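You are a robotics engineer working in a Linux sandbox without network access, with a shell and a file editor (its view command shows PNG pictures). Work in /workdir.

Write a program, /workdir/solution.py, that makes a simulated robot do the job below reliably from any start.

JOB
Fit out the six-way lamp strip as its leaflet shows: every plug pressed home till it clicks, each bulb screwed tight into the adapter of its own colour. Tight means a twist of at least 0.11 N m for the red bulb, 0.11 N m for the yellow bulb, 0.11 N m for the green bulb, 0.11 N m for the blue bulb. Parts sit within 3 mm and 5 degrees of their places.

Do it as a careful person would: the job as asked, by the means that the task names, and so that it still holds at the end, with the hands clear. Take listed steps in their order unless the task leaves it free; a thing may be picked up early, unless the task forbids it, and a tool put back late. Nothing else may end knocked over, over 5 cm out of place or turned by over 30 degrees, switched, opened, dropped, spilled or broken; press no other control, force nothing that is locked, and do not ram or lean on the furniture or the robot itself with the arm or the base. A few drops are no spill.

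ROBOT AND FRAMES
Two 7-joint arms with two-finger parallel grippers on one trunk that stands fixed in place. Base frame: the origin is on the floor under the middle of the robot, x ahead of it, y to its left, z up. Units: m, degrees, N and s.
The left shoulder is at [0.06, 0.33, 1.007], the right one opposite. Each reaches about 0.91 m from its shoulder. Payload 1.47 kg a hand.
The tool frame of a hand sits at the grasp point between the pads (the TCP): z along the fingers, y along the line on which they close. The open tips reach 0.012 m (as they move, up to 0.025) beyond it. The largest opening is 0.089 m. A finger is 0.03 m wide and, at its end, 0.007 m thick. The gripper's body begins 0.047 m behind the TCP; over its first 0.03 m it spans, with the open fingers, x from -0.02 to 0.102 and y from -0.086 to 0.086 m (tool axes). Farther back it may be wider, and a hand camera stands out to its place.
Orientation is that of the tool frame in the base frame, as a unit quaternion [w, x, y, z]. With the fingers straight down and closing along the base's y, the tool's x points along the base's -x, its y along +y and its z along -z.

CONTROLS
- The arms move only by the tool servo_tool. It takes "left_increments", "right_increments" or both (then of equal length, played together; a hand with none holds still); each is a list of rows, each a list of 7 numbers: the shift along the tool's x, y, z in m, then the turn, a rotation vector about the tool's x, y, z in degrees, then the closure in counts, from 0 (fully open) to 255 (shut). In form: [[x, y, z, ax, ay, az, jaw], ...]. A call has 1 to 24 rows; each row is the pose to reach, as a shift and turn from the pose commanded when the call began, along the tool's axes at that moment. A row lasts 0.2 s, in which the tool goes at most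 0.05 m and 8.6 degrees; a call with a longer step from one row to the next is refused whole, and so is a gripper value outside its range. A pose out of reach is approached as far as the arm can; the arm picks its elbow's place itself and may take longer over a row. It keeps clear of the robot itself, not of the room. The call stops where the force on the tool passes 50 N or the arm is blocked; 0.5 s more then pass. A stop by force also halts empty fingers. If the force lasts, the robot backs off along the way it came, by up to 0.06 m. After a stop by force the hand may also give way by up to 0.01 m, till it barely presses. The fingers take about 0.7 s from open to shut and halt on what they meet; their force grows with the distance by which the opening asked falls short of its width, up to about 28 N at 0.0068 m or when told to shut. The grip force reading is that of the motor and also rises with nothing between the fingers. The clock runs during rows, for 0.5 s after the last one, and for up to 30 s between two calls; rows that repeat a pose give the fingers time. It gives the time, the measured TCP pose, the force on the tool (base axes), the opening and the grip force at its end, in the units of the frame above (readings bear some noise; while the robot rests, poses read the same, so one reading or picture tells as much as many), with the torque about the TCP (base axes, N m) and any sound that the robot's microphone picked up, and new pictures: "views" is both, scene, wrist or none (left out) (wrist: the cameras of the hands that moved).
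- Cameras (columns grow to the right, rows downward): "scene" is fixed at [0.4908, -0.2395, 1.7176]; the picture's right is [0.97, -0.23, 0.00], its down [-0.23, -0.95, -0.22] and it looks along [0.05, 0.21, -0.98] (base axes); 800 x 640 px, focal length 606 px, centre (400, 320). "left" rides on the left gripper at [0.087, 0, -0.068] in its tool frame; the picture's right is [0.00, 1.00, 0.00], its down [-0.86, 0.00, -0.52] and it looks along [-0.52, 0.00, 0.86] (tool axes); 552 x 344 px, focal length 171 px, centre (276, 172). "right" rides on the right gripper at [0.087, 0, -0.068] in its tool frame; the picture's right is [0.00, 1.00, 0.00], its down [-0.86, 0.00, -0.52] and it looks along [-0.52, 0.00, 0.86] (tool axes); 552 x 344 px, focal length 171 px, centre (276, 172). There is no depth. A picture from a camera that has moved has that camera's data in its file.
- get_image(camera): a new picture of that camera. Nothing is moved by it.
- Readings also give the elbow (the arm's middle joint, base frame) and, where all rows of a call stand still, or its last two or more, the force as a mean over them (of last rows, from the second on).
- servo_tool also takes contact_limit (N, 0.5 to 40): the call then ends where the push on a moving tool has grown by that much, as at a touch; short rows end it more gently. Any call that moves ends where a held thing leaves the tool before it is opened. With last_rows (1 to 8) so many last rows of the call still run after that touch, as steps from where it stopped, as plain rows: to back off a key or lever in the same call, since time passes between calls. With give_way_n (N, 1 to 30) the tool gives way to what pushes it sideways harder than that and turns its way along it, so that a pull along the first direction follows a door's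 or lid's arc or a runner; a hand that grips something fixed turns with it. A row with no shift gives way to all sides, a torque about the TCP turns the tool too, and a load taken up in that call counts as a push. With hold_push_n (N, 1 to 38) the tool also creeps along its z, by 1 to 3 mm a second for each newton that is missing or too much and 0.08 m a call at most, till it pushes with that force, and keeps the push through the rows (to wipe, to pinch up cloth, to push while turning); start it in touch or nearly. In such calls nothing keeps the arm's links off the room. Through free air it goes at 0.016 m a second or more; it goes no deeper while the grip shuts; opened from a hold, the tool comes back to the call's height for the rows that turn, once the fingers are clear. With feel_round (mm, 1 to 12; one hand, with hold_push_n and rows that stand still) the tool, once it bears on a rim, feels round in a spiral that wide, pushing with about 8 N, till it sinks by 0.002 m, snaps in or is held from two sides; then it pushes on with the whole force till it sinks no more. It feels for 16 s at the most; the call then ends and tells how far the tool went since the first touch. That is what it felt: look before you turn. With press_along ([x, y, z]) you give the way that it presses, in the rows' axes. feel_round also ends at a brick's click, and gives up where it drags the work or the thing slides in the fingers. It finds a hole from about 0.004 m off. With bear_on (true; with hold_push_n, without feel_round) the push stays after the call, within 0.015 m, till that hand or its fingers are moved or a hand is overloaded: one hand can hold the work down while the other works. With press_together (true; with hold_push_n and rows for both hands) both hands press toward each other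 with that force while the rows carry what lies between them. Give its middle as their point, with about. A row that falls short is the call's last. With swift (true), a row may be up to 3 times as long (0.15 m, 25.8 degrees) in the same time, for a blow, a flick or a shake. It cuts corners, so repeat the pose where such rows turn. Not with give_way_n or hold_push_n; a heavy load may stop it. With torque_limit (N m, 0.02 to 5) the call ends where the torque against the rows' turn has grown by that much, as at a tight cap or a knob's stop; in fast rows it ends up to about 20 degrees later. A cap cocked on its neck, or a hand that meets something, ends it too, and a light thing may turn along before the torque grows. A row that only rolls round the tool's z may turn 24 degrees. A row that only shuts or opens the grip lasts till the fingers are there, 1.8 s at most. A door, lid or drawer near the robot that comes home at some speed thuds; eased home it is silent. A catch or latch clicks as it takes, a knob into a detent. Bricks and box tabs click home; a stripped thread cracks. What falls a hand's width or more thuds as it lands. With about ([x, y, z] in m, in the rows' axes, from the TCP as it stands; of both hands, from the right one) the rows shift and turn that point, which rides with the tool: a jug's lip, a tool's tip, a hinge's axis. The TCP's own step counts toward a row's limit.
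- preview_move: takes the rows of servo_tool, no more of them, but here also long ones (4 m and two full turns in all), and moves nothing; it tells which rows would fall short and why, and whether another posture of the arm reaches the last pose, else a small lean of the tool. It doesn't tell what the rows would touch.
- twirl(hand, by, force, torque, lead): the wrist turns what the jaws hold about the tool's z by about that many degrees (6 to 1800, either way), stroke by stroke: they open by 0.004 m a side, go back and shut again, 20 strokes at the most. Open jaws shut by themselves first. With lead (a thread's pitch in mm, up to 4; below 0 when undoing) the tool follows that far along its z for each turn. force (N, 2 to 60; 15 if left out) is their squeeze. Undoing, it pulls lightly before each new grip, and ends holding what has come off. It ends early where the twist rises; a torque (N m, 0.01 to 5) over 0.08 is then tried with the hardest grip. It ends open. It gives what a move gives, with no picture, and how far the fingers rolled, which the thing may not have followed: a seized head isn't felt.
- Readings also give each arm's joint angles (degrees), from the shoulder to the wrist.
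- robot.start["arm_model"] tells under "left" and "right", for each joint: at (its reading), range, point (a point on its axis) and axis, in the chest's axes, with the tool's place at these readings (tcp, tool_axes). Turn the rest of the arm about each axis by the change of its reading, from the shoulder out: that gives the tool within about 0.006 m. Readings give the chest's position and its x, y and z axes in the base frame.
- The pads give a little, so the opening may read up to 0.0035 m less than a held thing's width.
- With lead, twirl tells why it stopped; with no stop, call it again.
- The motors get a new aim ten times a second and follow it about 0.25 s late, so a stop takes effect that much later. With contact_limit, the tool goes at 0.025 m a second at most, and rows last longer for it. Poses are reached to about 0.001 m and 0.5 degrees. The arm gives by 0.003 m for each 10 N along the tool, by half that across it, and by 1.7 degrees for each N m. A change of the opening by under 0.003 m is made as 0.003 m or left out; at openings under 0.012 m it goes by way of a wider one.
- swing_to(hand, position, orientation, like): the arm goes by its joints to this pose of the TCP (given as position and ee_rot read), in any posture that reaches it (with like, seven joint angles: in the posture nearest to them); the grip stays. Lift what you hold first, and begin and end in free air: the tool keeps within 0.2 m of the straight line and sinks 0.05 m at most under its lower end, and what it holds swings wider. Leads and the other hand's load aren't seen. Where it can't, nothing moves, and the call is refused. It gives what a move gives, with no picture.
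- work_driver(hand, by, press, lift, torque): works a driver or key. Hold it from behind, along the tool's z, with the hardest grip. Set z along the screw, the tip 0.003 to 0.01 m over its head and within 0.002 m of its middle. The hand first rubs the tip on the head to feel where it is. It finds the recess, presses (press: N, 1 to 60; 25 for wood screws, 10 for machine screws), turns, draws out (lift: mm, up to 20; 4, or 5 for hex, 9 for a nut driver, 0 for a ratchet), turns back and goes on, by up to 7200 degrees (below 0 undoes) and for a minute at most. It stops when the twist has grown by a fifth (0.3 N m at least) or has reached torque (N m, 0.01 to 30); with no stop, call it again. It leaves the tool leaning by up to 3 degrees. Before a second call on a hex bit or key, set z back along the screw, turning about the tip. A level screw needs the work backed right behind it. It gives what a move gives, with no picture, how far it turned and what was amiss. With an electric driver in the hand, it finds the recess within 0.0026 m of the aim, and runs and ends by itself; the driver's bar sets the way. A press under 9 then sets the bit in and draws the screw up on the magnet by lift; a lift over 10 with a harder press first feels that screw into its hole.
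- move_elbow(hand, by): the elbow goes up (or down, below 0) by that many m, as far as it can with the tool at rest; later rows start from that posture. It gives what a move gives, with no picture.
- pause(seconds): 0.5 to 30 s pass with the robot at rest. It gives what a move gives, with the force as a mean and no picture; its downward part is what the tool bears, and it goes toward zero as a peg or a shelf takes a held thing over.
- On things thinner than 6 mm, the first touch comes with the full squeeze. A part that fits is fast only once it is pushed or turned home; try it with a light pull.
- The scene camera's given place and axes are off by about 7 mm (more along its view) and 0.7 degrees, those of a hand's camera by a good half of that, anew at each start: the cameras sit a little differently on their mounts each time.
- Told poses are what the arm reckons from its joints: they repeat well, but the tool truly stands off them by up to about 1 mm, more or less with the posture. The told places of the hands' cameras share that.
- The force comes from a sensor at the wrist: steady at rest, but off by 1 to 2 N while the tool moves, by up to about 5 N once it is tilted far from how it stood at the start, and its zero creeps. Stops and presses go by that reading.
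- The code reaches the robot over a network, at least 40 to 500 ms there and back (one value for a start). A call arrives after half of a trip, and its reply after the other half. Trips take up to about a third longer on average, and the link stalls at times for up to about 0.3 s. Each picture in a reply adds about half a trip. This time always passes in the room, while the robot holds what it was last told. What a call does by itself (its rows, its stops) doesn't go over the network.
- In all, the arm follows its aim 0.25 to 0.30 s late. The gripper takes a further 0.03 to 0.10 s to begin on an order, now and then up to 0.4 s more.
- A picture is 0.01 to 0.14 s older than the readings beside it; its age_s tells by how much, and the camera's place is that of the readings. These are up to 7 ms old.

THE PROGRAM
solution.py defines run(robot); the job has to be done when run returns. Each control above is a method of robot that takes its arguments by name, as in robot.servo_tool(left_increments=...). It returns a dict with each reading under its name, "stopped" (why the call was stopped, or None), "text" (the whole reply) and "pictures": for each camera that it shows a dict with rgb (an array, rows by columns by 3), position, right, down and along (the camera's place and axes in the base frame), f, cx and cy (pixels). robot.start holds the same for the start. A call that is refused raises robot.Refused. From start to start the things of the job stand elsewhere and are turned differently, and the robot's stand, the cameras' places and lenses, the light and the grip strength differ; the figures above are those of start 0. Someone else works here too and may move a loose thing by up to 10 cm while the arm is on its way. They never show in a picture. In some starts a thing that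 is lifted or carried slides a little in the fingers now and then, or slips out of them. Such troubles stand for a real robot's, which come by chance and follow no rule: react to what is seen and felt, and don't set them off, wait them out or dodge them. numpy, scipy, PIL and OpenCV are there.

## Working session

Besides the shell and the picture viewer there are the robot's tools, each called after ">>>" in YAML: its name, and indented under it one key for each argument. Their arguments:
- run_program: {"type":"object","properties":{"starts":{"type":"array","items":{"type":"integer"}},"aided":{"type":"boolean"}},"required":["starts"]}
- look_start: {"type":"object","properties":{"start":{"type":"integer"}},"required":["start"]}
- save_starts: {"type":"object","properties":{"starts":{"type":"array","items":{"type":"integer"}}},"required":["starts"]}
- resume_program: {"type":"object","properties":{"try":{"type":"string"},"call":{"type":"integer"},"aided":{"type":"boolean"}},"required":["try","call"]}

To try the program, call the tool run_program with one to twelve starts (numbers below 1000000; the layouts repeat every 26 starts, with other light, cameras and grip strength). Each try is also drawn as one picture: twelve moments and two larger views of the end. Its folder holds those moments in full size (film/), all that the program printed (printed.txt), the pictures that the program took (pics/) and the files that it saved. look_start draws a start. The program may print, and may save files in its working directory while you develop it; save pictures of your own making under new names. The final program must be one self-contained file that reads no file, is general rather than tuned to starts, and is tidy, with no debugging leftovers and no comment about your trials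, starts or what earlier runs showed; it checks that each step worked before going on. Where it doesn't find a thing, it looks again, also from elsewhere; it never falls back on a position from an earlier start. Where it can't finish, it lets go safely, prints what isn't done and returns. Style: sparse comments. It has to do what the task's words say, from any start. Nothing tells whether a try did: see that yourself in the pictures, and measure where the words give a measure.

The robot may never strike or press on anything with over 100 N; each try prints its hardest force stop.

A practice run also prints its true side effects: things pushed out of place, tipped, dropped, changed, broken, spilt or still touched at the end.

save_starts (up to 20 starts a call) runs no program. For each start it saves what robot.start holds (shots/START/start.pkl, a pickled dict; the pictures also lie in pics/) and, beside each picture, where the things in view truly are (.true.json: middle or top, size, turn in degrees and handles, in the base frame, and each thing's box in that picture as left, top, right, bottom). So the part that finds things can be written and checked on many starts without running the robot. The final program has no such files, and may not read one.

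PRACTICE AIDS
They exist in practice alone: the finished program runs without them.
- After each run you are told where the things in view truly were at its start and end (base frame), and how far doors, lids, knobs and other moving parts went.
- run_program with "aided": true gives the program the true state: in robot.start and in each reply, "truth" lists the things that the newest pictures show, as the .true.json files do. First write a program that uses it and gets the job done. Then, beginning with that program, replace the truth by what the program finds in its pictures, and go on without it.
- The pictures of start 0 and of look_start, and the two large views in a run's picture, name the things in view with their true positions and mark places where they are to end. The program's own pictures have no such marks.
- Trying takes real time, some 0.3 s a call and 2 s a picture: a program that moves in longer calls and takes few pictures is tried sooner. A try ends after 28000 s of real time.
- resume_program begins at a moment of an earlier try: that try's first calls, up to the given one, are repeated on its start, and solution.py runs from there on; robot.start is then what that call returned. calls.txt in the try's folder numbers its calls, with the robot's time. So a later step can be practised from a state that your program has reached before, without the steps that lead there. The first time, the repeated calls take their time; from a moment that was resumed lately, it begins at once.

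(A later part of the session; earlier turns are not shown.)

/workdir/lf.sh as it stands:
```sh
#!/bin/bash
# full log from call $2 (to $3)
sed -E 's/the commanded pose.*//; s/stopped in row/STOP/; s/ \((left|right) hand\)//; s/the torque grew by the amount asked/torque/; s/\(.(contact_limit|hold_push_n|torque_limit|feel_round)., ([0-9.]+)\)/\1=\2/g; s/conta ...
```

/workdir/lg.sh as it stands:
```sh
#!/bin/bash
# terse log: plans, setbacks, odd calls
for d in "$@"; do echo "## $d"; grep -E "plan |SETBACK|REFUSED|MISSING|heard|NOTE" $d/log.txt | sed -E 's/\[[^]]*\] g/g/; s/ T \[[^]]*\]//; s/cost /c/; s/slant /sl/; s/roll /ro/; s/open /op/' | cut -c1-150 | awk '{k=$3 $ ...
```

>>> run_program:
  starts: [200,201,202,203,204,205,206,207,208,209,210,211]
  aided: false

```text
start 200: the program ran to its end; ended at 1718 s after 702 calls; force stops 0; side effects: none; picture: runs/048_start200/film.png
truly, at the start (base frame, m): dome night light middle [0.497, 0.202, 0.754], turned 150.0 degrees; dome night light middle [0.425, 0.259, 0.754], turned -112.0 degrees; red bulb adapter middle [0.397, -0.005, 0.75], turned 135.0 degrees; yellow bulb adapter middle [0.684, 0.007, 0.75], turned 109.0 degrees; green bulb adapter middle [0.706, -0.136, 0.75], turned -89.0 degrees; blue bulb adapter middle [0.605, -0.148, 0.777], turned -163.0 degrees; red bulb middle [0.462, -0.079, 0.749], turned 110.0 degrees; yellow bulb middle [0.547, 0.15, 0.749], turned -176.0 degrees; green bulb middle [0.612, 0.063, 0.749], turned -65.0 degrees; blue bulb middle [0.729, -0.066, 0.749], turned -148.0 degrees; lamp strip leaflet middle [0.755, 0.256, 0.863], turned -45.0 degrees; stand post middle [0.75, -0.184, 0.8], turned -45.0 degrees; stopper rod middle [0.791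, -0.143, 0.806], turned -45.0 degrees; spacer sleeve middle [0.764, -0.29, 0.745], turned -45.0 degrees
truly, at the end (base frame, m): dome night light middle [0.564, 0.234, 0.781], turned -180.0 degrees; dome night light middle [0.701, 0.098, 0.781], turned 180.0 degrees; red bulb adapter middle [0.52, 0.279, 0.785], turned 180.0 degrees; yellow bulb adapter middle [0.611, 0.189, 0.785], turned 0.0 degrees; green bulb adapter middle [0.656, 0.143, 0.785], turned 180.0 degrees; blue bulb adapter middle [0.746, 0.053, 0.785], turned 180.0 degrees; red bulb middle [0.521, 0.279, 0.841], turned -65.0 degrees; yellow bulb middle [0.612, 0.189, 0.841], turned -70.0 degrees; green bulb middle [0.656, 0.143, 0.841], turned -123.0 degrees; blue bulb middle [0.746, 0.053, 0.841], turned -179.0 degrees
The lamp strip is fitted out.

start 201: the program ran to its end; ended at 1507 s after 753 calls; force stops 0; side effects: none; picture: runs/048_start201/film.png
truly, at the start (base frame, m): dome night light middle [0.417, 0.211, 0.753], turned -160.0 degrees; dome night light middle [0.331, 0.199, 0.754], turned 127.0 degrees; red bulb adapter middle [0.298, 0.025, 0.75], turned -71.0 degrees; yellow bulb adapter middle [0.584, 0.067, 0.756], turned -163.0 degrees; green bulb adapter middle [0.625, 0.002, 0.75], turned 133.0 degrees; blue bulb adapter middle [0.6, -0.212, 0.75], turned 41.0 degrees; red bulb middle [0.685, -0.134, 0.749], turned -122.0 degrees; yellow bulb middle [0.43, -0.114, 0.749], turned -103.0 degrees; green bulb middle [0.381, 0.036, 0.772], turned -45.0 degrees; blue bulb middle [0.438, 0.092, 0.772], turned -19.0 degrees; stand post middle [0.714, -0.219, 0.8], turned -45.0 degrees; stopper rod middle [0.755, -0.178, 0.806], turned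 -45.0 degrees; bean hopper middle [0.806, -0.127, 0.778], turned -45.0 degrees; lamp strip leaflet middle [0.711, 0.273, 0.863], turned -44.0 degrees; spacer sleeve middle [0.728, -0.325, 0.745], turned -45.0 degrees
truly, at the end (base frame, m): dome night light middle [0.53, 0.199, 0.781], turned 180.0 degrees; dome night light middle [0.665, 0.063, 0.781], turned 0.0 degrees; red bulb adapter middle [0.484, 0.244, 0.785], turned 0.0 degrees; yellow bulb adapter middle [0.576, 0.153, 0.785], turned 180.0 degrees; green bulb adapter middle [0.621, 0.108, 0.785], turned 180.0 degrees; blue bulb adapter middle [0.711, 0.017, 0.785], turned 180.0 degrees; red bulb middle [0.483, 0.244, 0.841], turned 177.0 degrees; yellow bulb middle [0.577, 0.153, 0.841], turned -78.0 degrees; green bulb middle [0.621, 0.108, 0.841], turned -6.0 degrees; blue bulb middle [0.711, 0.017, 0.841], turned -56.0 degrees
no way to bring the night light to its place
the red bulb is not where it was
no way to bring the green adapter to its place
The lamp strip is fitted out.

start 202: the program ran to its end; ended at 1252 s after 608 calls; force stops 0; side effects: none; picture: runs/048_start202/film.png
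truly, at the start (base frame, m): dome night light middle [0.444, 0.075, 0.753], turned -107.0 degrees; dome night light middle [0.521, 0.027, 0.753], turned 166.0 degrees; red bulb adapter middle [0.474, -0.21, 0.75], turned 103.0 degrees; yellow bulb adapter middle [0.636, -0.396, 0.75], turned -155.0 degrees; green bulb adapter middle [0.545, -0.308, 0.75], turned -180.0 degrees; blue bulb adapter middle [0.775, -0.226, 0.75], turned -36.0 degrees; red bulb middle [0.702, -0.137, 0.749], turned -45.0 degrees; yellow bulb middle [0.573, -0.017, 0.749], turned 92.0 degrees; green bulb middle [0.393, -0.124, 0.749], turned -50.0 degrees; blue bulb middle [0.705, -0.299, 0.749], turned 56.0 degrees; stand post middle [0.785, -0.361, 0.8], turned -45.0 degrees; stopper rod middle [0.826, -0.32, 0.806], turned -45.0 degrees
truly, at the end (base frame, m): dome night light middle [0.601, 0.057, 0.781], turned -180.0 degrees; dome night light middle [0.737, -0.078, 0.781], turned 180.0 degrees; red bulb adapter middle [0.556, 0.103, 0.785], turned 180.0 degrees; yellow bulb adapter middle [0.647, 0.012, 0.785], turned 180.0 degrees; green bulb adapter middle [0.692, -0.033, 0.785], turned 180.0 degrees; blue bulb adapter middle [0.782, -0.124, 0.785], turned 180.0 degrees; red bulb middle [0.556, 0.103, 0.841], turned -66.0 degrees; yellow bulb middle [0.647, 0.012, 0.841], turned 164.0 degrees; green bulb middle [0.692, -0.033, 0.841], turned -136.0 degrees; blue bulb middle [0.782, -0.124, 0.841], turned -82.0 degrees
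the green bulb is not where it was
The lamp strip is fitted out.

start 203: the program ran to its end; ended at 1166 s after 573 calls; force stops 0; side effects: none; picture: runs/048_start203/film.png
truly, at the start (base frame, m): dome night light middle [0.528, 0.108, 0.753], turned 101.0 degrees; dome night light middle [0.366, 0.159, 0.753], turned 102.0 degrees; red bulb adapter middle [0.667, -0.066, 0.75], turned -128.0 degrees; yellow bulb adapter middle [0.424, 0.178, 0.751], turned -138.0 degrees; green bulb adapter middle [0.649, -0.224, 0.75], turned -161.0 degrees; blue bulb adapter middle [0.599, -0.182, 0.777], turned -45.0 degrees; red bulb middle [0.538, -0.121, 0.772], turned -45.0 degrees; yellow bulb middle [0.38, -0.058, 0.749], turned -45.0 degrees; green bulb middle [0.305, 0.036, 0.749], turned 150.0 degrees; blue bulb middle [0.739, -0.154, 0.749], turned 158.0 degrees; stand post middle [0.75, -0.255, 0.8], turned -45.0 degrees; stopper rod middle [0.791, -0.214, 0.806], turned -45.0 degrees; spacer sleeve middle [0.764, -0.361, 0.745], turned -45.0 degrees; bean hopper middle [0.841, -0.163, 0.778], turned -45.0 degrees; lamp strip leaflet middle [0.757, 0.207, 0.863], turned -50.0 degrees; clamp knob middle [0.824, -0.428, 0.741], turned -45.0 degrees
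truly, at the end (base frame, m): dome night light middle [0.565, 0.163, 0.781], turned 0.0 degrees; dome night light middle [0.701, 0.028, 0.781], turned -180.0 degrees; red bulb adapter middle [0.52, 0.209, 0.785], turned -180.0 degrees; yellow bulb adapter middle [0.611, 0.118, 0.785], turned 180.0 degrees; green bulb adapter middle [0.656, 0.073, 0.785], turned 180.0 degrees; blue bulb adapter middle [0.746, -0.018, 0.785], turned 0.0 degrees; red bulb middle [0.519, 0.209, 0.841], turned -5.0 degrees; yellow bulb middle [0.611, 0.118, 0.841], turned -68.0 degrees; green bulb middle [0.656, 0.073, 0.841], turned -129.0 degrees; blue bulb middle [0.746, -0.018, 0.841], turned -127.0 degrees
The lamp strip is fitted out.

start 204: the program ran to its end; ended at 1146 s after 523 calls; force stops 1, the hardest at 50 N; side effects: ls adapter1 on the floor; picture: runs/048_start204/film.png
truly, at the start (base frame, m): dome night light middle [0.495, 0.02, 0.773], turned -90.0 degrees; dome night light middle [0.41, 0.18, 0.754], turned 160.0 degrees; red bulb adapter middle [0.644, 0.029, 0.75], turned -140.0 degrees; yellow bulb adapter middle [0.632, -0.18, 0.75], turned 143.0 degrees; green bulb adapter middle [0.628, -0.105, 0.75], turned 173.0 degrees; blue bulb adapter middle [0.456, -0.277, 0.75], turned -63.0 degrees; red bulb middle [0.495, -0.066, 0.772], turned -90.0 degrees; yellow bulb middle [0.52, 0.251, 0.749], turned 22.0 degrees; green bulb middle [0.631, -0.029, 0.749], turned -160.0 degrees; blue bulb middle [0.55, -0.234, 0.749], turned 64.0 degrees; stand post middle [0.55, -0.31, 0.8], turned -90.0 degrees; stopper rod middle [0.608, -0.31, 0.806], turned -90.0 degrees; spacer sleeve middle [0.485, -0.395, 0.745], turned -90.0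 degrees
truly, at the end (base frame, m): dome night light middle [0.715, 0.116, 0.781], turned -45.0 degrees; dome night light middle [0.715, -0.076, 0.781], turned -45.0 degrees; red bulb adapter middle [0.715, 0.18, 0.785], turned -45.0 degrees; green bulb adapter middle [0.716, -0.012, 0.785], turned 135.0 degrees; blue bulb adapter middle [0.715, -0.14, 0.785], turned 135.0 degrees; red bulb middle [0.495, -0.066, 0.772], turned -90.0 degrees; yellow bulb middle [0.49, 0.105, 0.772], turned 82.0 degrees; green bulb middle [0.576, -0.066, 0.772], turned -154.0 degrees; blue bulb middle [0.532, -0.223, 0.749], turned 135.0 degrees
the arm was held up: stopped (left hand): the held thing left the tool; the commanded pose is now the measured one
the red adapter slipped from the fingers
the yellow bulb is not where it was
the yellow bulb is not where it was
the yellow adapter slipped from the fingers
the arm was held up: stopped (left hand): the held thing left the tool; the commanded pose is now the measured one
the yellow bulb is not where it was
the yellow adapter is not where it was
the yellow bulb is not where it was
not found: yellow adapter
not found: yellow adapter
not found: yellow adapter
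not found: yellow adapter
Not done: yellow adapter, red bulb, yellow bulb, green bulb, blue bulb

start 205: the program ran to its end; ended at 1301 s after 646 calls; force stops 0; side effects: none; picture: runs/048_start205/film.png
truly, at the start (base frame, m): dome night light middle [0.238, -0.315, 0.753], turned 176.0 degrees; dome night light middle [0.424, -0.072, 0.753], turned 169.0 degrees; red bulb adapter middle [0.285, -0.04, 0.75], turned 5.0 degrees; yellow bulb adapter middle [0.444, -0.27, 0.75], turned 55.0 degrees; green bulb adapter middle [0.432, -0.38, 0.751], turned 175.0 degrees; blue bulb adapter middle [0.228, -0.438, 0.75], turned 18.0 degrees; red bulb middle [0.207, -0.23, 0.747], turned 139.0 degrees; yellow bulb middle [0.457, -0.187, 0.752], turned 54.0 degrees; green bulb middle [0.236, -0.156, 0.749], turned 131.0 degrees; blue bulb middle [0.311, -0.536, 0.749], turned 136.0 degrees; stopper rod middle [0.408, -0.61, 0.806], turned -90.0 degrees; stand post middle [0.35, -0.61, 0.8], turned -90.0 degrees; bean hopper middle [0.48, -0.61, 0.778], turned -90.0 degrees; spacer sleeve middle [0.285, -0.695, 0.745], turned -90.0 degrees; swing arm middle [0.359, -0.788, 0.741], turned -96.0 degrees; clamp knob middle [0.28, -0.785, 0.741], turned -90.0 degrees
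truly, at the end (base frame, m): dome night light middle [0.515, -0.377, 0.781], turned -45.0 degrees; dome night light middle [0.515, -0.184, 0.781], turned -45.0 degrees; red bulb adapter middle [0.515, -0.12, 0.785], turned 135.0 degrees; yellow bulb adapter middle [0.515, -0.248, 0.785], turned -45.0 degrees; green bulb adapter middle [0.516, -0.313, 0.785], turned -45.0 degrees; blue bulb adapter middle [0.515, -0.44, 0.785], turned 135.0 degrees; red bulb middle [0.516, -0.12, 0.841], turned 117.0 degrees; yellow bulb middle [0.515, -0.248, 0.841], turned -174.0 degrees; green bulb middle [0.516, -0.312, 0.841], turned -100.0 degrees; blue bulb middle [0.517, -0.442, 0.841], turned 138.0 degrees; spacer sleeve middle [0.285, -0.695, 0.745], turned -90.0 degrees; stand post middle [0.35, -0.61, 0.8], turned -90.0 degrees; clamp knob middle [0.28, -0.785, 0.741], turned -90.0 degrees
The lamp strip is fitted out.

start 206: the program ran to its end; ended at 1578 s after 680 calls; force stops 0; side effects: none; picture: runs/048_start206/film.png
truly, at the start (base frame, m): dome night light middle [0.612, 0.013, 0.754], turned -110.0 degrees; dome night light middle [0.335, -0.011, 0.753], turned 68.0 degrees; red bulb adapter middle [0.263, 0.07, 0.75], turned -78.0 degrees; yellow bulb adapter middle [0.451, -0.12, 0.75], turned -58.0 degrees; green bulb adapter middle [0.651, -0.049, 0.75], turned -148.0 degrees; blue bulb adapter middle [0.648, -0.246, 0.75], turned -136.0 degrees; red bulb middle [0.679, -0.128, 0.749], turned -142.0 degrees; yellow bulb middle [0.455, 0.182, 0.752], turned 74.0 degrees; green bulb middle [0.381, 0.036, 0.772], turned -45.0 degrees; blue bulb middle [0.54, 0.07, 0.749], turned -103.0 degrees; stand post middle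 [0.714, -0.219, 0.8], turned -45.0 degrees; lamp strip leaflet middle [0.735, 0.22, 0.863], turned -42.0 degrees; stopper rod middle [0.755, -0.178, 0.806], turned -45.0 degrees; spacer sleeve middle [0.728, -0.325, 0.745], turned -45.0 degrees; bean hopper middle [0.806, -0.127, 0.778], turned -45.0 degrees
truly, at the end (base frame, m): dome night light middle [0.53, 0.199, 0.781], turned -180.0 degrees; dome night light middle [0.666, 0.063, 0.781], turned -180.0 degrees; red bulb adapter middle [0.485, 0.244, 0.785], turned 180.0 degrees; yellow bulb adapter middle [0.575, 0.154, 0.785], turned 0.0 degrees; green bulb adapter middle [0.621, 0.108, 0.785], turned 180.0 degrees; blue bulb adapter middle [0.711, 0.018, 0.785], turned 0.0 degrees; red bulb middle [0.485, 0.244, 0.841], turned -131.0 degrees; yellow bulb middle [0.576, 0.154, 0.841], turned -67.0 degrees; green bulb middle [0.621, 0.109, 0.841], turned -7.0 degrees; blue bulb middle [0.71, 0.018, 0.841], turned 174.0 degrees
the fingers did not get hold of the night light
The lamp strip is fitted out.

start 207: the program ran to its end; ended at 1391 s after 653 calls; force stops 0; side effects: none; picture: runs/048_start207/film.png
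truly, at the start (base frame, m): dome night light middle [0.477, 0.011, 0.773], turned -45.0 degrees; dome night light middle [0.319, 0.047, 0.754], turned -144.0 degrees; red bulb adapter middle [0.64, 0.047, 0.75], turned -124.0 degrees; yellow bulb adapter middle [0.585, -0.174, 0.75], turned -53.0 degrees; green bulb adapter middle [0.613, 0.018, 0.777], turned -156.0 degrees; blue bulb adapter middle [0.71, -0.034, 0.75], turned -69.0 degrees; red bulb middle [0.574, 0.126, 0.749], turned -87.0 degrees; yellow bulb middle [0.46, 0.208, 0.749], turned -137.0 degrees; green bulb middle [0.456, -0.062, 0.749], turned -84.0 degrees; blue bulb middle [0.684, -0.16, 0.749], turned -116.0 degrees; lamp strip leaflet middle [0.74, 0.261, 0.863], turned -45.0 degrees; stand post middle [0.75, -0.184, 0.8], turned -45.0 degrees; stopper rod middle [0.791, -0.143, 0.806], turned -45.0 degrees
truly, at the end (base frame, m): dome night light middle [0.566, 0.234, 0.781], turned 0.0 degrees; dome night light middle [0.701, 0.098, 0.781], turned -180.0 degrees; red bulb adapter middle [0.52, 0.279, 0.785], turned 180.0 degrees; yellow bulb adapter middle [0.611, 0.189, 0.785], turned 180.0 degrees; green bulb adapter middle [0.656, 0.144, 0.785], turned 0.0 degrees; blue bulb adapter middle [0.746, 0.053, 0.785], turned 180.0 degrees; red bulb middle [0.52, 0.28, 0.841], turned -25.0 degrees; yellow bulb middle [0.611, 0.189, 0.841], turned -154.0 degrees; green bulb middle [0.656, 0.144, 0.841], turned -94.0 degrees; blue bulb middle [0.745, 0.053, 0.841], turned -152.0 degrees
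The lamp strip is fitted out.

start 208: the program ran to its end; ended at 1217 s after 578 calls; force stops 0; side effects: none; picture: runs/048_start208/film.png
truly, at the start (base frame, m): dome night light middle [0.647, -0.169, 0.753], turned 40.0 degrees; dome night light middle [0.364, 0.224, 0.753], turned -158.0 degrees; red bulb adapter middle [0.521, 0.11, 0.75], turned 142.0 degrees; yellow bulb adapter middle [0.499, 0.032, 0.777], turned -45.0 degrees; green bulb adapter middle [0.682, -0.123, 0.75], turned -34.0 degrees; blue bulb adapter middle [0.555, -0.209, 0.75], turned -49.0 degrees; red bulb middle [0.484, -0.158, 0.749], turned -105.0 degrees; yellow bulb middle [0.478, 0.146, 0.753], turned -142.0 degrees; green bulb middle [0.355, -0.014, 0.749], turned -14.0 degrees; blue bulb middle [0.597, 0.022, 0.749], turned 145.0 degrees; stand post middle [0.714, -0.219, 0.8], turned -45.0 degrees; stopper rod middle [0.755, -0.178, 0.806], turned -45.0 degrees; spacer sleeve middle [0.728, -0.325, 0.745], turned -45.0 degrees; lamp strip leaflet middle [0.71, 0.263, 0.863], turned -45.0 degrees; clamp knob middle [0.788, -0.392, 0.741], turned -45.0 degrees; bean hopper middle [0.806, -0.127, 0.778], turned -45.0 degrees
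truly, at the end (base frame, m): dome night light middle [0.665, 0.063, 0.781], turned -180.0 degrees; dome night light middle [0.53, 0.199, 0.781], turned 0.0 degrees; red bulb adapter middle [0.484, 0.244, 0.785], turned -180.0 degrees; yellow bulb adapter middle [0.575, 0.154, 0.785], turned 0.0 degrees; green bulb adapter middle [0.62, 0.108, 0.785], turned 0.0 degrees; blue bulb adapter middle [0.711, 0.018, 0.785], turned 180.0 degrees; red bulb middle [0.483, 0.244, 0.841], turned -108.0 degrees; yellow bulb middle [0.574, 0.154, 0.841], turned -114.0 degrees; green bulb middle [0.62, 0.109, 0.841], turned -85.0 degrees; blue bulb middle [0.711, 0.018, 0.841], turned -146.0 degrees
The lamp strip is fitted out.

start 209: the program ran to its end; ended at 1429 s after 660 calls; force stops 0; side effects: none; picture: runs/048_start209/film.png
truly, at the start (base frame, m): dome night light middle [0.485, -0.192, 0.753], turned -155.0 degrees; dome night light middle [0.28, -0.469, 0.753], turned -46.0 degrees; red bulb adapter middle [0.345, -0.158, 0.777], turned -90.0 degrees; yellow bulb adapter middle [0.277, -0.172, 0.75], turned 85.0 degrees; green bulb adapter middle [0.482, -0.455, 0.751], turned -173.0 degrees; blue bulb adapter middle [0.328, -0.569, 0.75], turned -167.0 degrees; red bulb middle [0.291, -0.387, 0.749], turned 129.0 degrees; yellow bulb middle [0.491, -0.339, 0.749], turned 51.0 degrees; green bulb middle [0.261, -0.309, 0.749], turned -152.0 degrees; blue bulb middle [0.425, -0.576, 0.749], turned -53.0 degrees; stopper rod middle [0.458, -0.66, 0.806], turned -90.0 degrees; stand post middle [0.4, -0.66, 0.8], turned -90.0 degrees; bean hopper middle [0.53, -0.66, 0.778], turned -90.0 degrees; lamp strip leaflet middle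 [0.721, -0.31, 0.863], turned -89.0 degrees; spacer sleeve middle [0.335, -0.745, 0.745], turned -90.0 degrees
truly, at the end (base frame, m): dome night light middle [0.565, -0.234, 0.781], turned -45.0 degrees; dome night light middle [0.565, -0.426, 0.781], turned -45.0 degrees; red bulb adapter middle [0.565, -0.17, 0.785], turned -45.0 degrees; yellow bulb adapter middle [0.565, -0.299, 0.785], turned 135.0 degrees; green bulb adapter middle [0.565, -0.363, 0.785], turned 135.0 degrees; blue bulb adapter middle [0.565, -0.491, 0.785], turned 135.0 degrees; red bulb middle [0.564, -0.169, 0.841], turned 171.0 degrees; yellow bulb middle [0.565, -0.298, 0.841], turned 95.0 degrees; green bulb middle [0.565, -0.363, 0.841], turned 141.0 degrees; blue bulb middle [0.565, -0.491, 0.841], turned -93.0 degrees; spacer sleeve middle [0.335, -0.745, 0.745], turned -90.0 degrees
out of the arm's reach
out of the arm's reach
out of the arm's reach
The lamp strip is fitted out.

start 210: the program ran to its end; ended at 1598 s after 616 calls; force stops 0; side effects: none; picture: runs/048_start210/film.png
truly, at the start (base frame, m): dome night light middle [0.417, -0.094, 0.754], turned -166.0 degrees; dome night light middle [0.423, 0.197, 0.752], turned -43.0 degrees; red bulb adapter middle [0.238, 0.08, 0.75], turned -89.0 degrees; yellow bulb adapter middle [0.694, -0.158, 0.75], turned -95.0 degrees; green bulb adapter middle [0.636, -0.013, 0.752], turned 135.0 degrees; blue bulb adapter middle [0.471, -0.147, 0.75], turned 99.0 degrees; red bulb middle [0.6, -0.222, 0.749], turned -139.0 degrees; yellow bulb middle [0.498, 0.11, 0.749], turned -49.0 degrees; green bulb middle [0.381, 0.036, 0.772], turned -45.0 degrees; blue bulb middle [0.594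, 0.033, 0.749], turned 58.0 degrees; stand post middle [0.714, -0.219, 0.8], turned -45.0 degrees; stopper rod middle [0.755, -0.178, 0.806], turned -45.0 degrees; spacer sleeve middle [0.728, -0.325, 0.745], turned -45.0 degrees; clamp knob middle [0.788, -0.392, 0.741], turned -45.0 degrees; bean hopper middle [0.806, -0.127, 0.778], turned -45.0 degrees; swing arm middle [0.847, -0.338, 0.741], turned -51.0 degrees
truly, at the end (base frame, m): dome night light middle [0.53, 0.199, 0.781], turned 180.0 degrees; dome night light middle [0.666, 0.063, 0.781], turned -180.0 degrees; red bulb adapter middle [0.484, 0.244, 0.785], turned 180.0 degrees; yellow bulb adapter middle [0.575, 0.154, 0.785], turned 0.0 degrees; green bulb adapter middle [0.62, 0.108, 0.785], turned -180.0 degrees; blue bulb adapter middle [0.711, 0.018, 0.785], turned 180.0 degrees; red bulb middle [0.484, 0.244, 0.841], turned -140.0 degrees; yellow bulb middle [0.574, 0.154, 0.841], turned -104.0 degrees; green bulb middle [0.619, 0.109, 0.841], turned -19.0 degrees; blue bulb middle [0.71, 0.017, 0.841], turned -87.0 degrees
The lamp strip is fitted out.

start 211: the program ran to its end; ended at 1145 s after 576 calls; force stops 0; side effects: none; picture: runs/048_start211/film.png
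truly, at the start (base frame, m): dome night light middle [0.761, -0.198, 0.753], turned 78.0 degrees; dome night light middle [0.443, 0.081, 0.753], turned -135.0 degrees; red bulb adapter middle [0.337, -0.008, 0.75], turned 55.0 degrees; yellow bulb adapter middle [0.569, -0.11, 0.777], turned -45.0 degrees; green bulb adapter middle [0.646, -0.087, 0.75], turned -42.0 degrees; blue bulb adapter middle [0.411, -0.152, 0.75], turned -62.0 degrees; red bulb middle [0.696, -0.353, 0.749], turned 172.0 degrees; yellow bulb middle [0.572, -0.01, 0.749], turned -114.0 degrees; green bulb middle [0.452, -0.105, 0.772], turned -45.0 degrees; blue bulb middle [0.588, -0.331, 0.749], turned -96.0 degrees; stand post middle [0.785, -0.361, 0.8], turned -45.0 degrees; stopper rod middle [0.826, -0.32, 0.806], turned -45.0 degrees; lamp strip leaflet middle [0.824, 0.071, 0.863], turned -49.0 degrees; spacer sleeve middle [0.799, -0.467, 0.745], turned -45.0 degrees
truly, at the end (base frame, m): dome night light middle [0.736, -0.079, 0.781], turned -180.0 degrees; dome night light middle [0.6, 0.057, 0.781], turned -180.0 degrees; red bulb adapter middle [0.555, 0.103, 0.785], turned 180.0 degrees; yellow bulb adapter middle [0.646, 0.012, 0.785], turned 0.0 degrees; green bulb adapter middle [0.691, -0.033, 0.785], turned 0.0 degrees; blue bulb adapter middle [0.782, -0.124, 0.785], turned 0.0 degrees; red bulb middle [0.554, 0.103, 0.841], turned 148.0 degrees; yellow bulb middle [0.645, 0.012, 0.841], turned -155.0 degrees; green bulb middle [0.691, -0.033, 0.841], turned 8.0 degrees; blue bulb middle [0.782, -0.124, 0.841], turned -3.0 degrees
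The lamp strip is fitted out.
```

```bash
cd /workdir; ./lg.sh runs/048_start204 | head -70
```

```text
## runs/048_start204
11 19 plan stand_up 0 yellow bulb left c3.56 sl66 ro-20 op53 1.0s
15 41 NOTE pick yellow bulb left c3.75 sl66 d7 op53 ->23
31 76 NOTE boxed ['red adapter', 'green adapter', 'green bulb'] 7s
31 76 plan lay_down 0 red adapter left c4.38 sl-90 ro10 op53 4.4s
36 95 NOTE pick red adapter left c4.27 sl-90 d-3 op49 ->14
49 123 NOTE boxed ['green adapter', 'green bulb'] 4s
49 123 plan lay_down 0 green bulb left c5.04 sl-78 ro10 op53 2.6s
53 133 NOTE pick green bulb left c5.04 sl-78 d0 op53 ->14
62 154 SETBACK the arm was held up: stopped (left hand): the held thing left the tool; the commanded pose is now the measured one
65 158 NOTE boxed [] 2s
65 158 plan plug_in 30 night light left c1.52 sl12 ro0 op59 2.9s
71 176 NOTE pick night light left c0.94 sl12 d6 op59 ->31
     87 209.9 l servo 8 ('hold_push_n', 26) g 46.8 F [-5.7, 0.8, 23.6]  heard: snap
90 216 plan stand_up 0 night light right c2.56 sl-50 ro-0 op55 0.5s
102 233 NOTE pick night light right c1.70 sl-50 d10 op59 ->19
118 266 plan plug_in 30 night light right c1.00 sl12 ro0 op59 1.0s
118 266 NOTE pick night light right c1.00 sl12 d6 op59 ->31
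     135 303.8 r servo 8 ('hold_push_n', 26) g 46.8 F [-6.1, -2.9, 24.0]  heard: snap
138 310 plan stand_up 0 blue adapter right c1.91 sl58 ro0 op53 4.5s
146 325 NOTE pick blue adapter right c1.75 sl58 d6 op53 ->19
155 346 REFUSED swing_to right [ 39  20 -17 126 -61 -24  23] [549.4  23.  907.4] it found no way ther
155 346 REFUSED swing_to right [ 40   6 -15 136 -56   0   2] [526.2 -47.7 907.4] it found no way ther
163 362 plan plug_in 30 blue adapter right c1.39 sl12 ro0 op53 2.1s
163 362 NOTE pick blue adapter right c1.39 sl12 d3 op53 ->31
     190 430.1 r servo 8 ('hold_push_n', 26) g 40.0 F [-6.1, -1.7, 23.7]  heard: snap
193 436 plan stand_up 0 red adapter left c2.01 sl74 ro0 op53 4.1s
200 453 NOTE pick red adapter left c1.46 sl74 d10 op53 ->19
214 486 plan plug_in 30 red adapter left c0.79 sl0 ro0 op53 0.5s
214 486 NOTE pick red adapter left c0.79 sl0 d11 op53 ->31
224 506 SETBACK the red adapter slipped from the fingers
227 511 plan stand_up 0 red adapter left c2.67 sl74 ro0 op53 5.0s
233 529 SETBACK the yellow bulb is not where it was
236 535 plan stand_up 0 red adapter left c2.55 sl50 ro0 op53 4.5s
242 554 SETBACK the yellow bulb is not where it was
245 560 plan lay_down 0 yellow adapter left c3.40 sl-44 ro0 op89 4.8s
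250 576 NOTE pick yellow adapter left c2.93 END op89 ->14
266 609 plan stand_up 0 yellow adapter left c1.09 sl74 ro0 op53 2.8s
270 617 NOTE pick yellow adapter left c1.16 sl74 d11 op53 ->19
277 638 SETBACK the yellow adapter slipped from the fingers
     278 639.8 l swing 0 g 0.0 F [-0.4, -0.3, 3.5] [ 28  18 -16 109  -8  61 -59] heard: thud stopped (left hand): the held thing left the tool; 
278 640 SETBACK the arm was held up: stopped (left hand): the held thing left the tool; the commanded pose is now the measured one
     279 642.8 l swing 0 g 0.0 F [-0.1, -0.2, -0.3] [-59 -28 -12 124  -6  90 -54] heard: thud
281 645   found yellow adapter MISSING
283 652   found yellow adapter MISSING
285 654   found yellow adapter MISSING
290 664   found yellow adapter MISSING
292 666   found yellow adapter MISSING
292 666 plan stand_up 0 red adapter left c3.05 sl58 ro0 op53 2.5s
300 684 SETBACK the yellow bulb is not where it was
303 690 plan lay_down 0 yellow adapter left c2.24 sl-66 ro-6 op53 3.0s
309 707   found yellow adapter MISSING
309 707 SETBACK the yellow adapter is not where it was
312 713   found yellow adapter MISSING
315 720   found yellow adapter MISSING
317 723   found yellow adapter MISSING
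322 732   found yellow adapter MISSING
324 735   found yellow adapter MISSING
324 735 plan stand_up 0 red adapter right c3.15 sl74 ro0 op53 2.4s
328 742 SETBACK the yellow bulb is not where it was
331 748   found yellow adapter MISSING
334 755   found yellow adapter MISSING
336 758   found yellow adapter MISSING
336 758 REFUSED swing_to left [-28 -32 -22 128 -14  91  75] [ 202.9  588.4 1053.2] it found no way ther
341 768   found yellow adapter MISSING
343 771   found yellow adapter MISSING
343 771 plan stand_up 0 red adapter left c2.76 sl74 ro0 op53 2.1s
350 786 NOTE pick red adapter left c3.52 sl58 d10 op53 ->19
365 821 plan plug_in 30 red adapter left c1.80 sl12 ro0 op53 2.2s
365 821 NOTE pick red adapter left c1.80 sl12 d-1 op53 ->31
```

View /workdir/runs/048_start204/film.png

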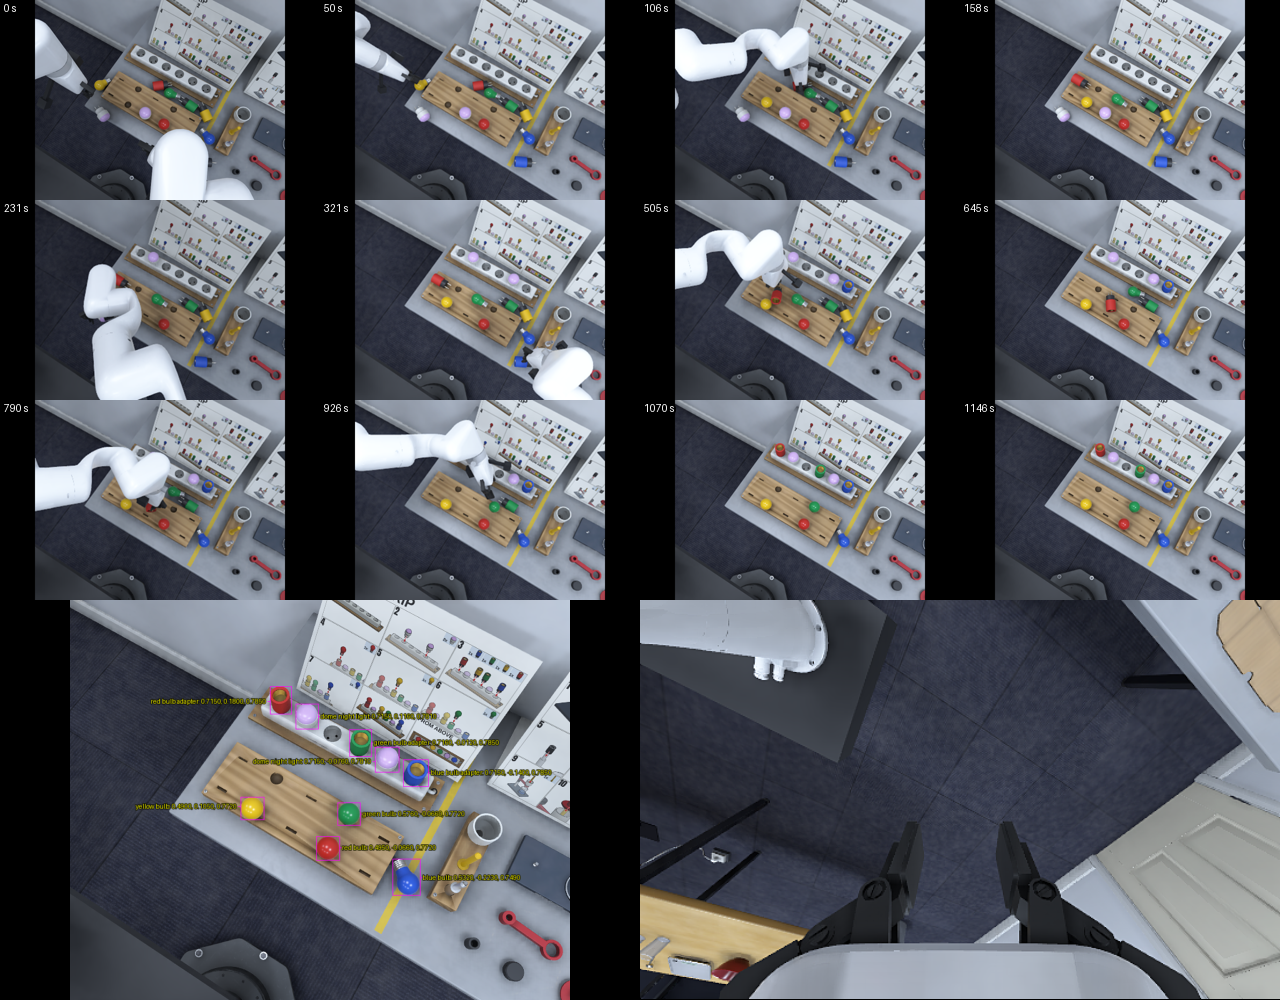

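```bash
cd /workdir && W=200 ./lf.sh 048_start204 270 279; echo; W=200 ./lf.sh 048_start204 216 224; echo; W=200 ./lf.sh 048_start204 56 62
```

```text
270 617 look 61 drift [ 0. -0.1 0. ]
270 617 found yellow adapter [560.8 176.3 773.4] tilt 89
270 617 0.7s
270 617 review yellow adapter [560.7 175.8 772.6] tilt 85
270 617 inspect yellow adapter [560.7 175.8 772.6] tilt 85
270 617 NOTE pick yellow adapter left cost 1.16 sl74 d11 op53 ->19
271 620.2 l servo 1 [579.3 150.3 845.5] g 53.6 F [-0.2,-0.2,-0.2] T [0.02,-0.03,-0.01] 
272 625.2 l swing 0 [561.5 143.6 836.5] g 53.6 F [-0.4,0.3,-0.4] T [-0.02,-0.05,-0.02] [ 38 25 -15 107 -4 53 -63]
273 625 look 49 drift [-0.1 0.1 0. ]
273 625 review yellow adapter [560.8 175.8 773.9] tilt 89
274 627.1 l servo 1 [560.7 138.4 835.4] g 53.6 F [0.0,0.1,-0.3] T [0.0,0.0,0.0] 
275 630.4 l servo 12 cl=6 [560.4 152.1 786.6] g 53.6 F [0.2,-0.2,-0.4] T [0.05,0.02,0.02] 
276 632.4 l servo 1 [561.1 151.4 787.6] g 40.8 F [-0.2,-0.3,-0.2] T [0.05,-0.02,0.0] 
277 638.1 l servo 24 [560.8 151.7 833.1] g 34.1 F [-0.2,0.1,-1.0] T [0.01,-0.02,-0.02] 
277 638 SETBACK the yellow adapter slipped from the fingers
277 638 == checkpoint
278 639.8 l swing 0 [557.4 255.4 876.6] g 0.0 F [-0.4,-0.3,3.5] T [0.04,-0.12,-0.16] [ 28 18 -16 109 -8 61 -59] heard: thud stopped: the held thing left the tool; 
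278 640 SETBACK the arm was held up: stopped: the held thing left the tool; 
278 640 == checkpoint
279 642.8 l swing 0 [ 136.1 627.5 1069.1] g 0.0 F [-0.1,-0.2,-0.3] T [0.02,-0.02,-0.01] [-59 -28 -12 124 -6 90 -54] heard: thud

216 489.7 l swing 0 [578.7 115.2 878.2] g 53.2 F [-0.4,0.1,0.7] T [0.05,-0.06,0.02] [ 3 41 2 84 45 87 -118]
217 491.4 l swing 0 [576.4 108.4 877.9] g 53.2 F [-0.2,-0.1,-0.3] T [-0.01,-0.01,-0.01] [ 15 27 3 95 14 65 -83]
218 492.9 l swing 0 [575.4 106. 859.5] g 53.2 F [-0.1,0.0,-0.4] T [0.01,-0.03,0.0] [ 21 24 3 103 -1 53 -66]
219 493 look 80 drift [-0.6 -0. -0.2]
219 493 review red adapter [575.7 106.3 774.9] tilt 1
220 494.5 l servo 1 [576.4 105.4 858.8] g 53.2 F [-0.3,-0.1,0.1] T [0.0,-0.04,0.01] 
221 497.8 l servo 12 cl=6 [576. 106.1 809.1] g 53.2 F [-0.1,-0.1,-0.1] T [0.01,-0.01,-0.01] 
222 499.6 l servo 1 [575.9 106.1 809.2] g 40.4 F [-0.2,0.0,0.0] T [0.0,-0.02,0.0] 
223 505.5 l servo 24 cl=7 [576.3 106.1 855.6] g 7.2 F [-0.2,-0.2,-0.5] T [0.03,-0.03,0.0] STOP 24: the held thing left the tool; 
224 506.5 l servo 1 cl=7 [576.4 106.1 854.6] g 0.0 F [-0.2,-0.3,-0.3] T [0.05,-0.03,0.0] 
224 506 SETBACK the red adapter slipped from the fingers
224 506 == checkpoint

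56 138 look 159 drift [-0. 0.2 0.4]
56 138 review green bulb [630.3 -29.5 748.7] tilt 79
57 139.8 l servo 1 [638.8 -10.3 822.9] g 53.2 F [-0.3,-0.3,-0.1] T [0.06,-0.03,-0.01] 
58 143.1 l servo 12 cl=6 [630.1 -13.9 774.1] g 53.6 F [0.2,-0.2,-0.3] T [0.04,0.04,-0.01] 
59 145.0 l servo 1 [630.2 -13.8 774.3] g 43.9 F [0.0,-0.2,-0.2] T [0.02,0.03,-0.01] 
60 150.7 l servo 24 [630.1 -13.4 820.1] g 43.9 F [0.1,-0.2,-0.3] T [0.04,0.02,-0.01] 
61 151 look 153 drift [-0.3 0.4 0.1]
61 151 load [-0.7 -0.1 23.1] [-56.1 -0.2 -11.8] green bulb [630.1 -28.9 794.2] tilt 79
62 154.1 l swing 0 [562.6 34.2 824.3] g 0.0 F [0.0,0.1,0.1] T [-0.01,-0.01,0.0] [ 25 28 6 104 -8 43 -54] stopped: the held thing left the tool; 
62 154 SETBACK the arm was held up: stopped: the held thing left the tool; 
62 154 == checkpoint
```

```bash
cd /workdir && export PYTHONPATH=$PYTHONPATH:exp OMP_NUM_THREADS=1; cat exp/pv.py; ls runs/048_start204/ | head -80 | tr '\n' ' '; ls runs/048_start204/pics | tr '\n' ' ' | cut -c1-1500
```

```text
# usage: pv.py folder:n[,n..] ...  -> tmp/a.png with believed outlines
from off import *
ims=[]
for a in sys.argv[1:]:
    f,ns=a.split(':'); ns=[int(x) for x in ns.split(',')]
    st=pickle.load(open('/workdir/shots/0/start.pkl','rb')); lens=Hand(Fake(st),'left',st).lens
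    for r in pics(f):
        if r['n'] in ns:
            S=unplain(r['state']); v=View(r['pic'],r['cam'],S['mounts'][r['cam']],lens.inverse() if r['cam']!='scene' else None,r['gap'])
            parts=[p.moved(x[0]) for p,x in zip(sum(kit(),[]),S['parts']) if x[0]]
            if v.tool:
                fit_bench([v],S['bench'],S['mounts'],parts,reaches=(4,3,2,1.5,1.5),free='arm')
                L=S['hands'][r['cam']=='right'][2]
                if L: parts.append(Part(L[0],L[1],v.drift@v.tool@L[2]))
            im=np.array(r['pic']['rgb']).copy(); k=1.4 if v.tool else 1; im=cv2.resize(im,None,fx=k,fy=k,interpolation=cv2.INTER_CUBIC)
            for p in parts:
                pts=p.pose.at(p.shape.outline(p.pose.local(v.pose.p))[0])
                if p.shape.pins: pts=np.vstack([pts,p.pose.at([[s*PIN_SPREAD,0,-h] for s in(-1,1) for h in(.004,.011,.018)])])
                for q in (v.project(pts)+.5)*k-.5:
                    if np.abs(q).max()<3000: cv2.circle(im,tuple(np.rint(q).astype(int).tolist()),0,(255,0,255),-1)
            cv2.putText(im,f'{f} {r["n"]}',(5,15),0,.5,(255,255,0)); ims.append(im)
Image.fromarray(mont(ims,min(2,len(ims)))).save('/workdir/tmp/a.png')
calls.txt cp11.pkl cp118.pkl cp138.pkl cp163.pkl cp193.pkl cp214.pkl cp224.pkl cp227.pkl cp233.pkl cp236.pkl cp242.pkl cp245.pkl cp266.pkl cp277.pkl cp278.pkl cp292.pkl cp300.pkl cp303.pkl cp309.pkl cp31.pkl cp324.pkl cp328.pkl cp343.pkl cp365.pkl cp386.pkl cp406.pkl cp424.pkl cp446.pkl cp476.pkl cp49.pkl cp490.pkl cp504.pkl cp62.pkl cp65.pkl cp90.pkl film film.png g3 g5 log.txt pics pics.pkl printed.txt solution.py 000_left.json 000_left.png 000_right.json 000_right.png 000_scene.json 000_scene.png 007_scene.json 007_scene.png 011_left.json 011_left.png 013_left.json 013_left.png 016_left.json 016_left.png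 018_left.json 018_left.png 025_left.json 025_left.png 032_left.json 032_left.png 035_left.json 035_left.png 043_left.json 043_left.png 045_left.json 045_left.png 049_left.json 049_left.png 056_left.json 056_left.png 058_left.json 058_left.png 065_left.json 065_left.png 067_left.json 067_left.png 071_left.json 071_left.png 077_left.json 077_left.png 081_scene.json 081_scene.png 085_left.json 085_left.png 088_left.json 088_left.png 092_left.json 092_left.png 098_left.json 098_left.png 101_left.json 101_left.png 116_right.json 116_right.png 118_right.json 118_right.png 122_right.json 122_right.png 124_right.json 124_right.png 128_right.json 128_right.png 134_right.json 134_right.png 139_right.json 139_right.png 147_right.json 147_right.png 152_right.json 152_right.png 156_right.json 156_right.png 169_right.json 169_right.png 174_right.json 174_right.png 178_right.json 178_right.png 184_right.json 184_right.png 191_right.json 191_right.png 199_right.json 199_right.png 205_right.json 205_right.png 208_right.json 208_right.png 234_left.json 234_left.png 236_left.json 236_left.png 239_left.json 239_left.png 244_left.json 244_left.png 248_left.json 248_left.png 256_left.json 256_left.png 265_scene.json 265_scene.png 268_left.json 268_left.png 271_left.json 271_left.png 274_scene.json 274_scen
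```

```bash
cd /workdir && export PYTHONPATH=$PYTHONPATH:exp OMP_NUM_THREADS=1; W=150 ./lf.sh 048_start204 227 245 | grep -v servo | grep -v swing; python3 exp/pv.py 048_start204:227,230,233,242
```

```text
227 511 found red adapter [551.4 29.6 772.7] tilt 90
227 511 found yellow adapter [ 632.9 -179.8 748.7] tilt 90
227 511 found green adapter [ 626.5 -105.8 749.1] tilt 90
227 511 found red bulb [496.1 -66.1 766.3] tilt 0
227 511 found yellow bulb [483.5 99.2 791.3] tilt 0
227 511 found green bulb [647.4 -39.8 745.5] tilt 78
227 511 found blue bulb [ 550.1 -235.5 746.9] tilt 78
227 511 3.1s
227 511 == checkpoint
227 511 plan stand_up 0 red adapter left cost 2.67 slant 74 roll 0 open 53 5.0s
230 524 look 117 drift [0.3 0.5 0.2]
233 529 look 38 drift [0.1 0.3 0.2]
233 529 found red adapter [549.7 28.2 773.8] tilt 91
233 529 0.8s
233 529 SETBACK the yellow bulb is not where it was
233 529 == checkpoint
236 535 found red adapter [551.5 29.6 772.6] tilt 90
236 535 found yellow adapter [ 633. -179.8 748.7] tilt 90
236 535 found green adapter [ 626.4 -105.8 749.1] tilt 90
236 535 found red bulb [496.1 -66.1 766.3] tilt 0
236 535 found yellow bulb [483.4 99.2 791.3] tilt 0
236 535 found green bulb [647.4 -39.8 745.5] tilt 78
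236 535 found blue bulb [ 550. -235.4 746.8] tilt 78
236 535 3.2s
236 535 == checkpoint
236 535 plan stand_up 0 red adapter left cost 2.55 slant 50 roll 0 open 53 4.5s
239 548 look 114 drift [0.8 0.4 0.1]
242 554 look 35 drift [-0.1 0.3 0.4]
242 554 found red adapter [550.3 28.8 773.4] tilt 89
242 554 0.8s
242 554 SETBACK the yellow bulb is not where it was
242 554 == checkpoint
245 560 found red adapter [551.4 29.6 772.6] tilt 90
245 560 found yellow adapter [ 632.9 -179.8 748.7] tilt 90
245 560 found green adapter [ 626.5 -105.8 749.2] tilt 90
245 560 found red bulb [496.1 -66.1 766.3] tilt 0
245 560 found yellow bulb [487.9 105.8 766.3] tilt 0
245 560 found green bulb [647.4 -39.8 745.5] tilt 78
245 560 found blue bulb [ 550.1 -235.5 746.8] tilt 78
245 560 3.2s
245 560 == checkpoint
245 560 plan lay_down 0 yellow adapter left cost 3.40 slant -44 roll 0 open 89 4.8s
```

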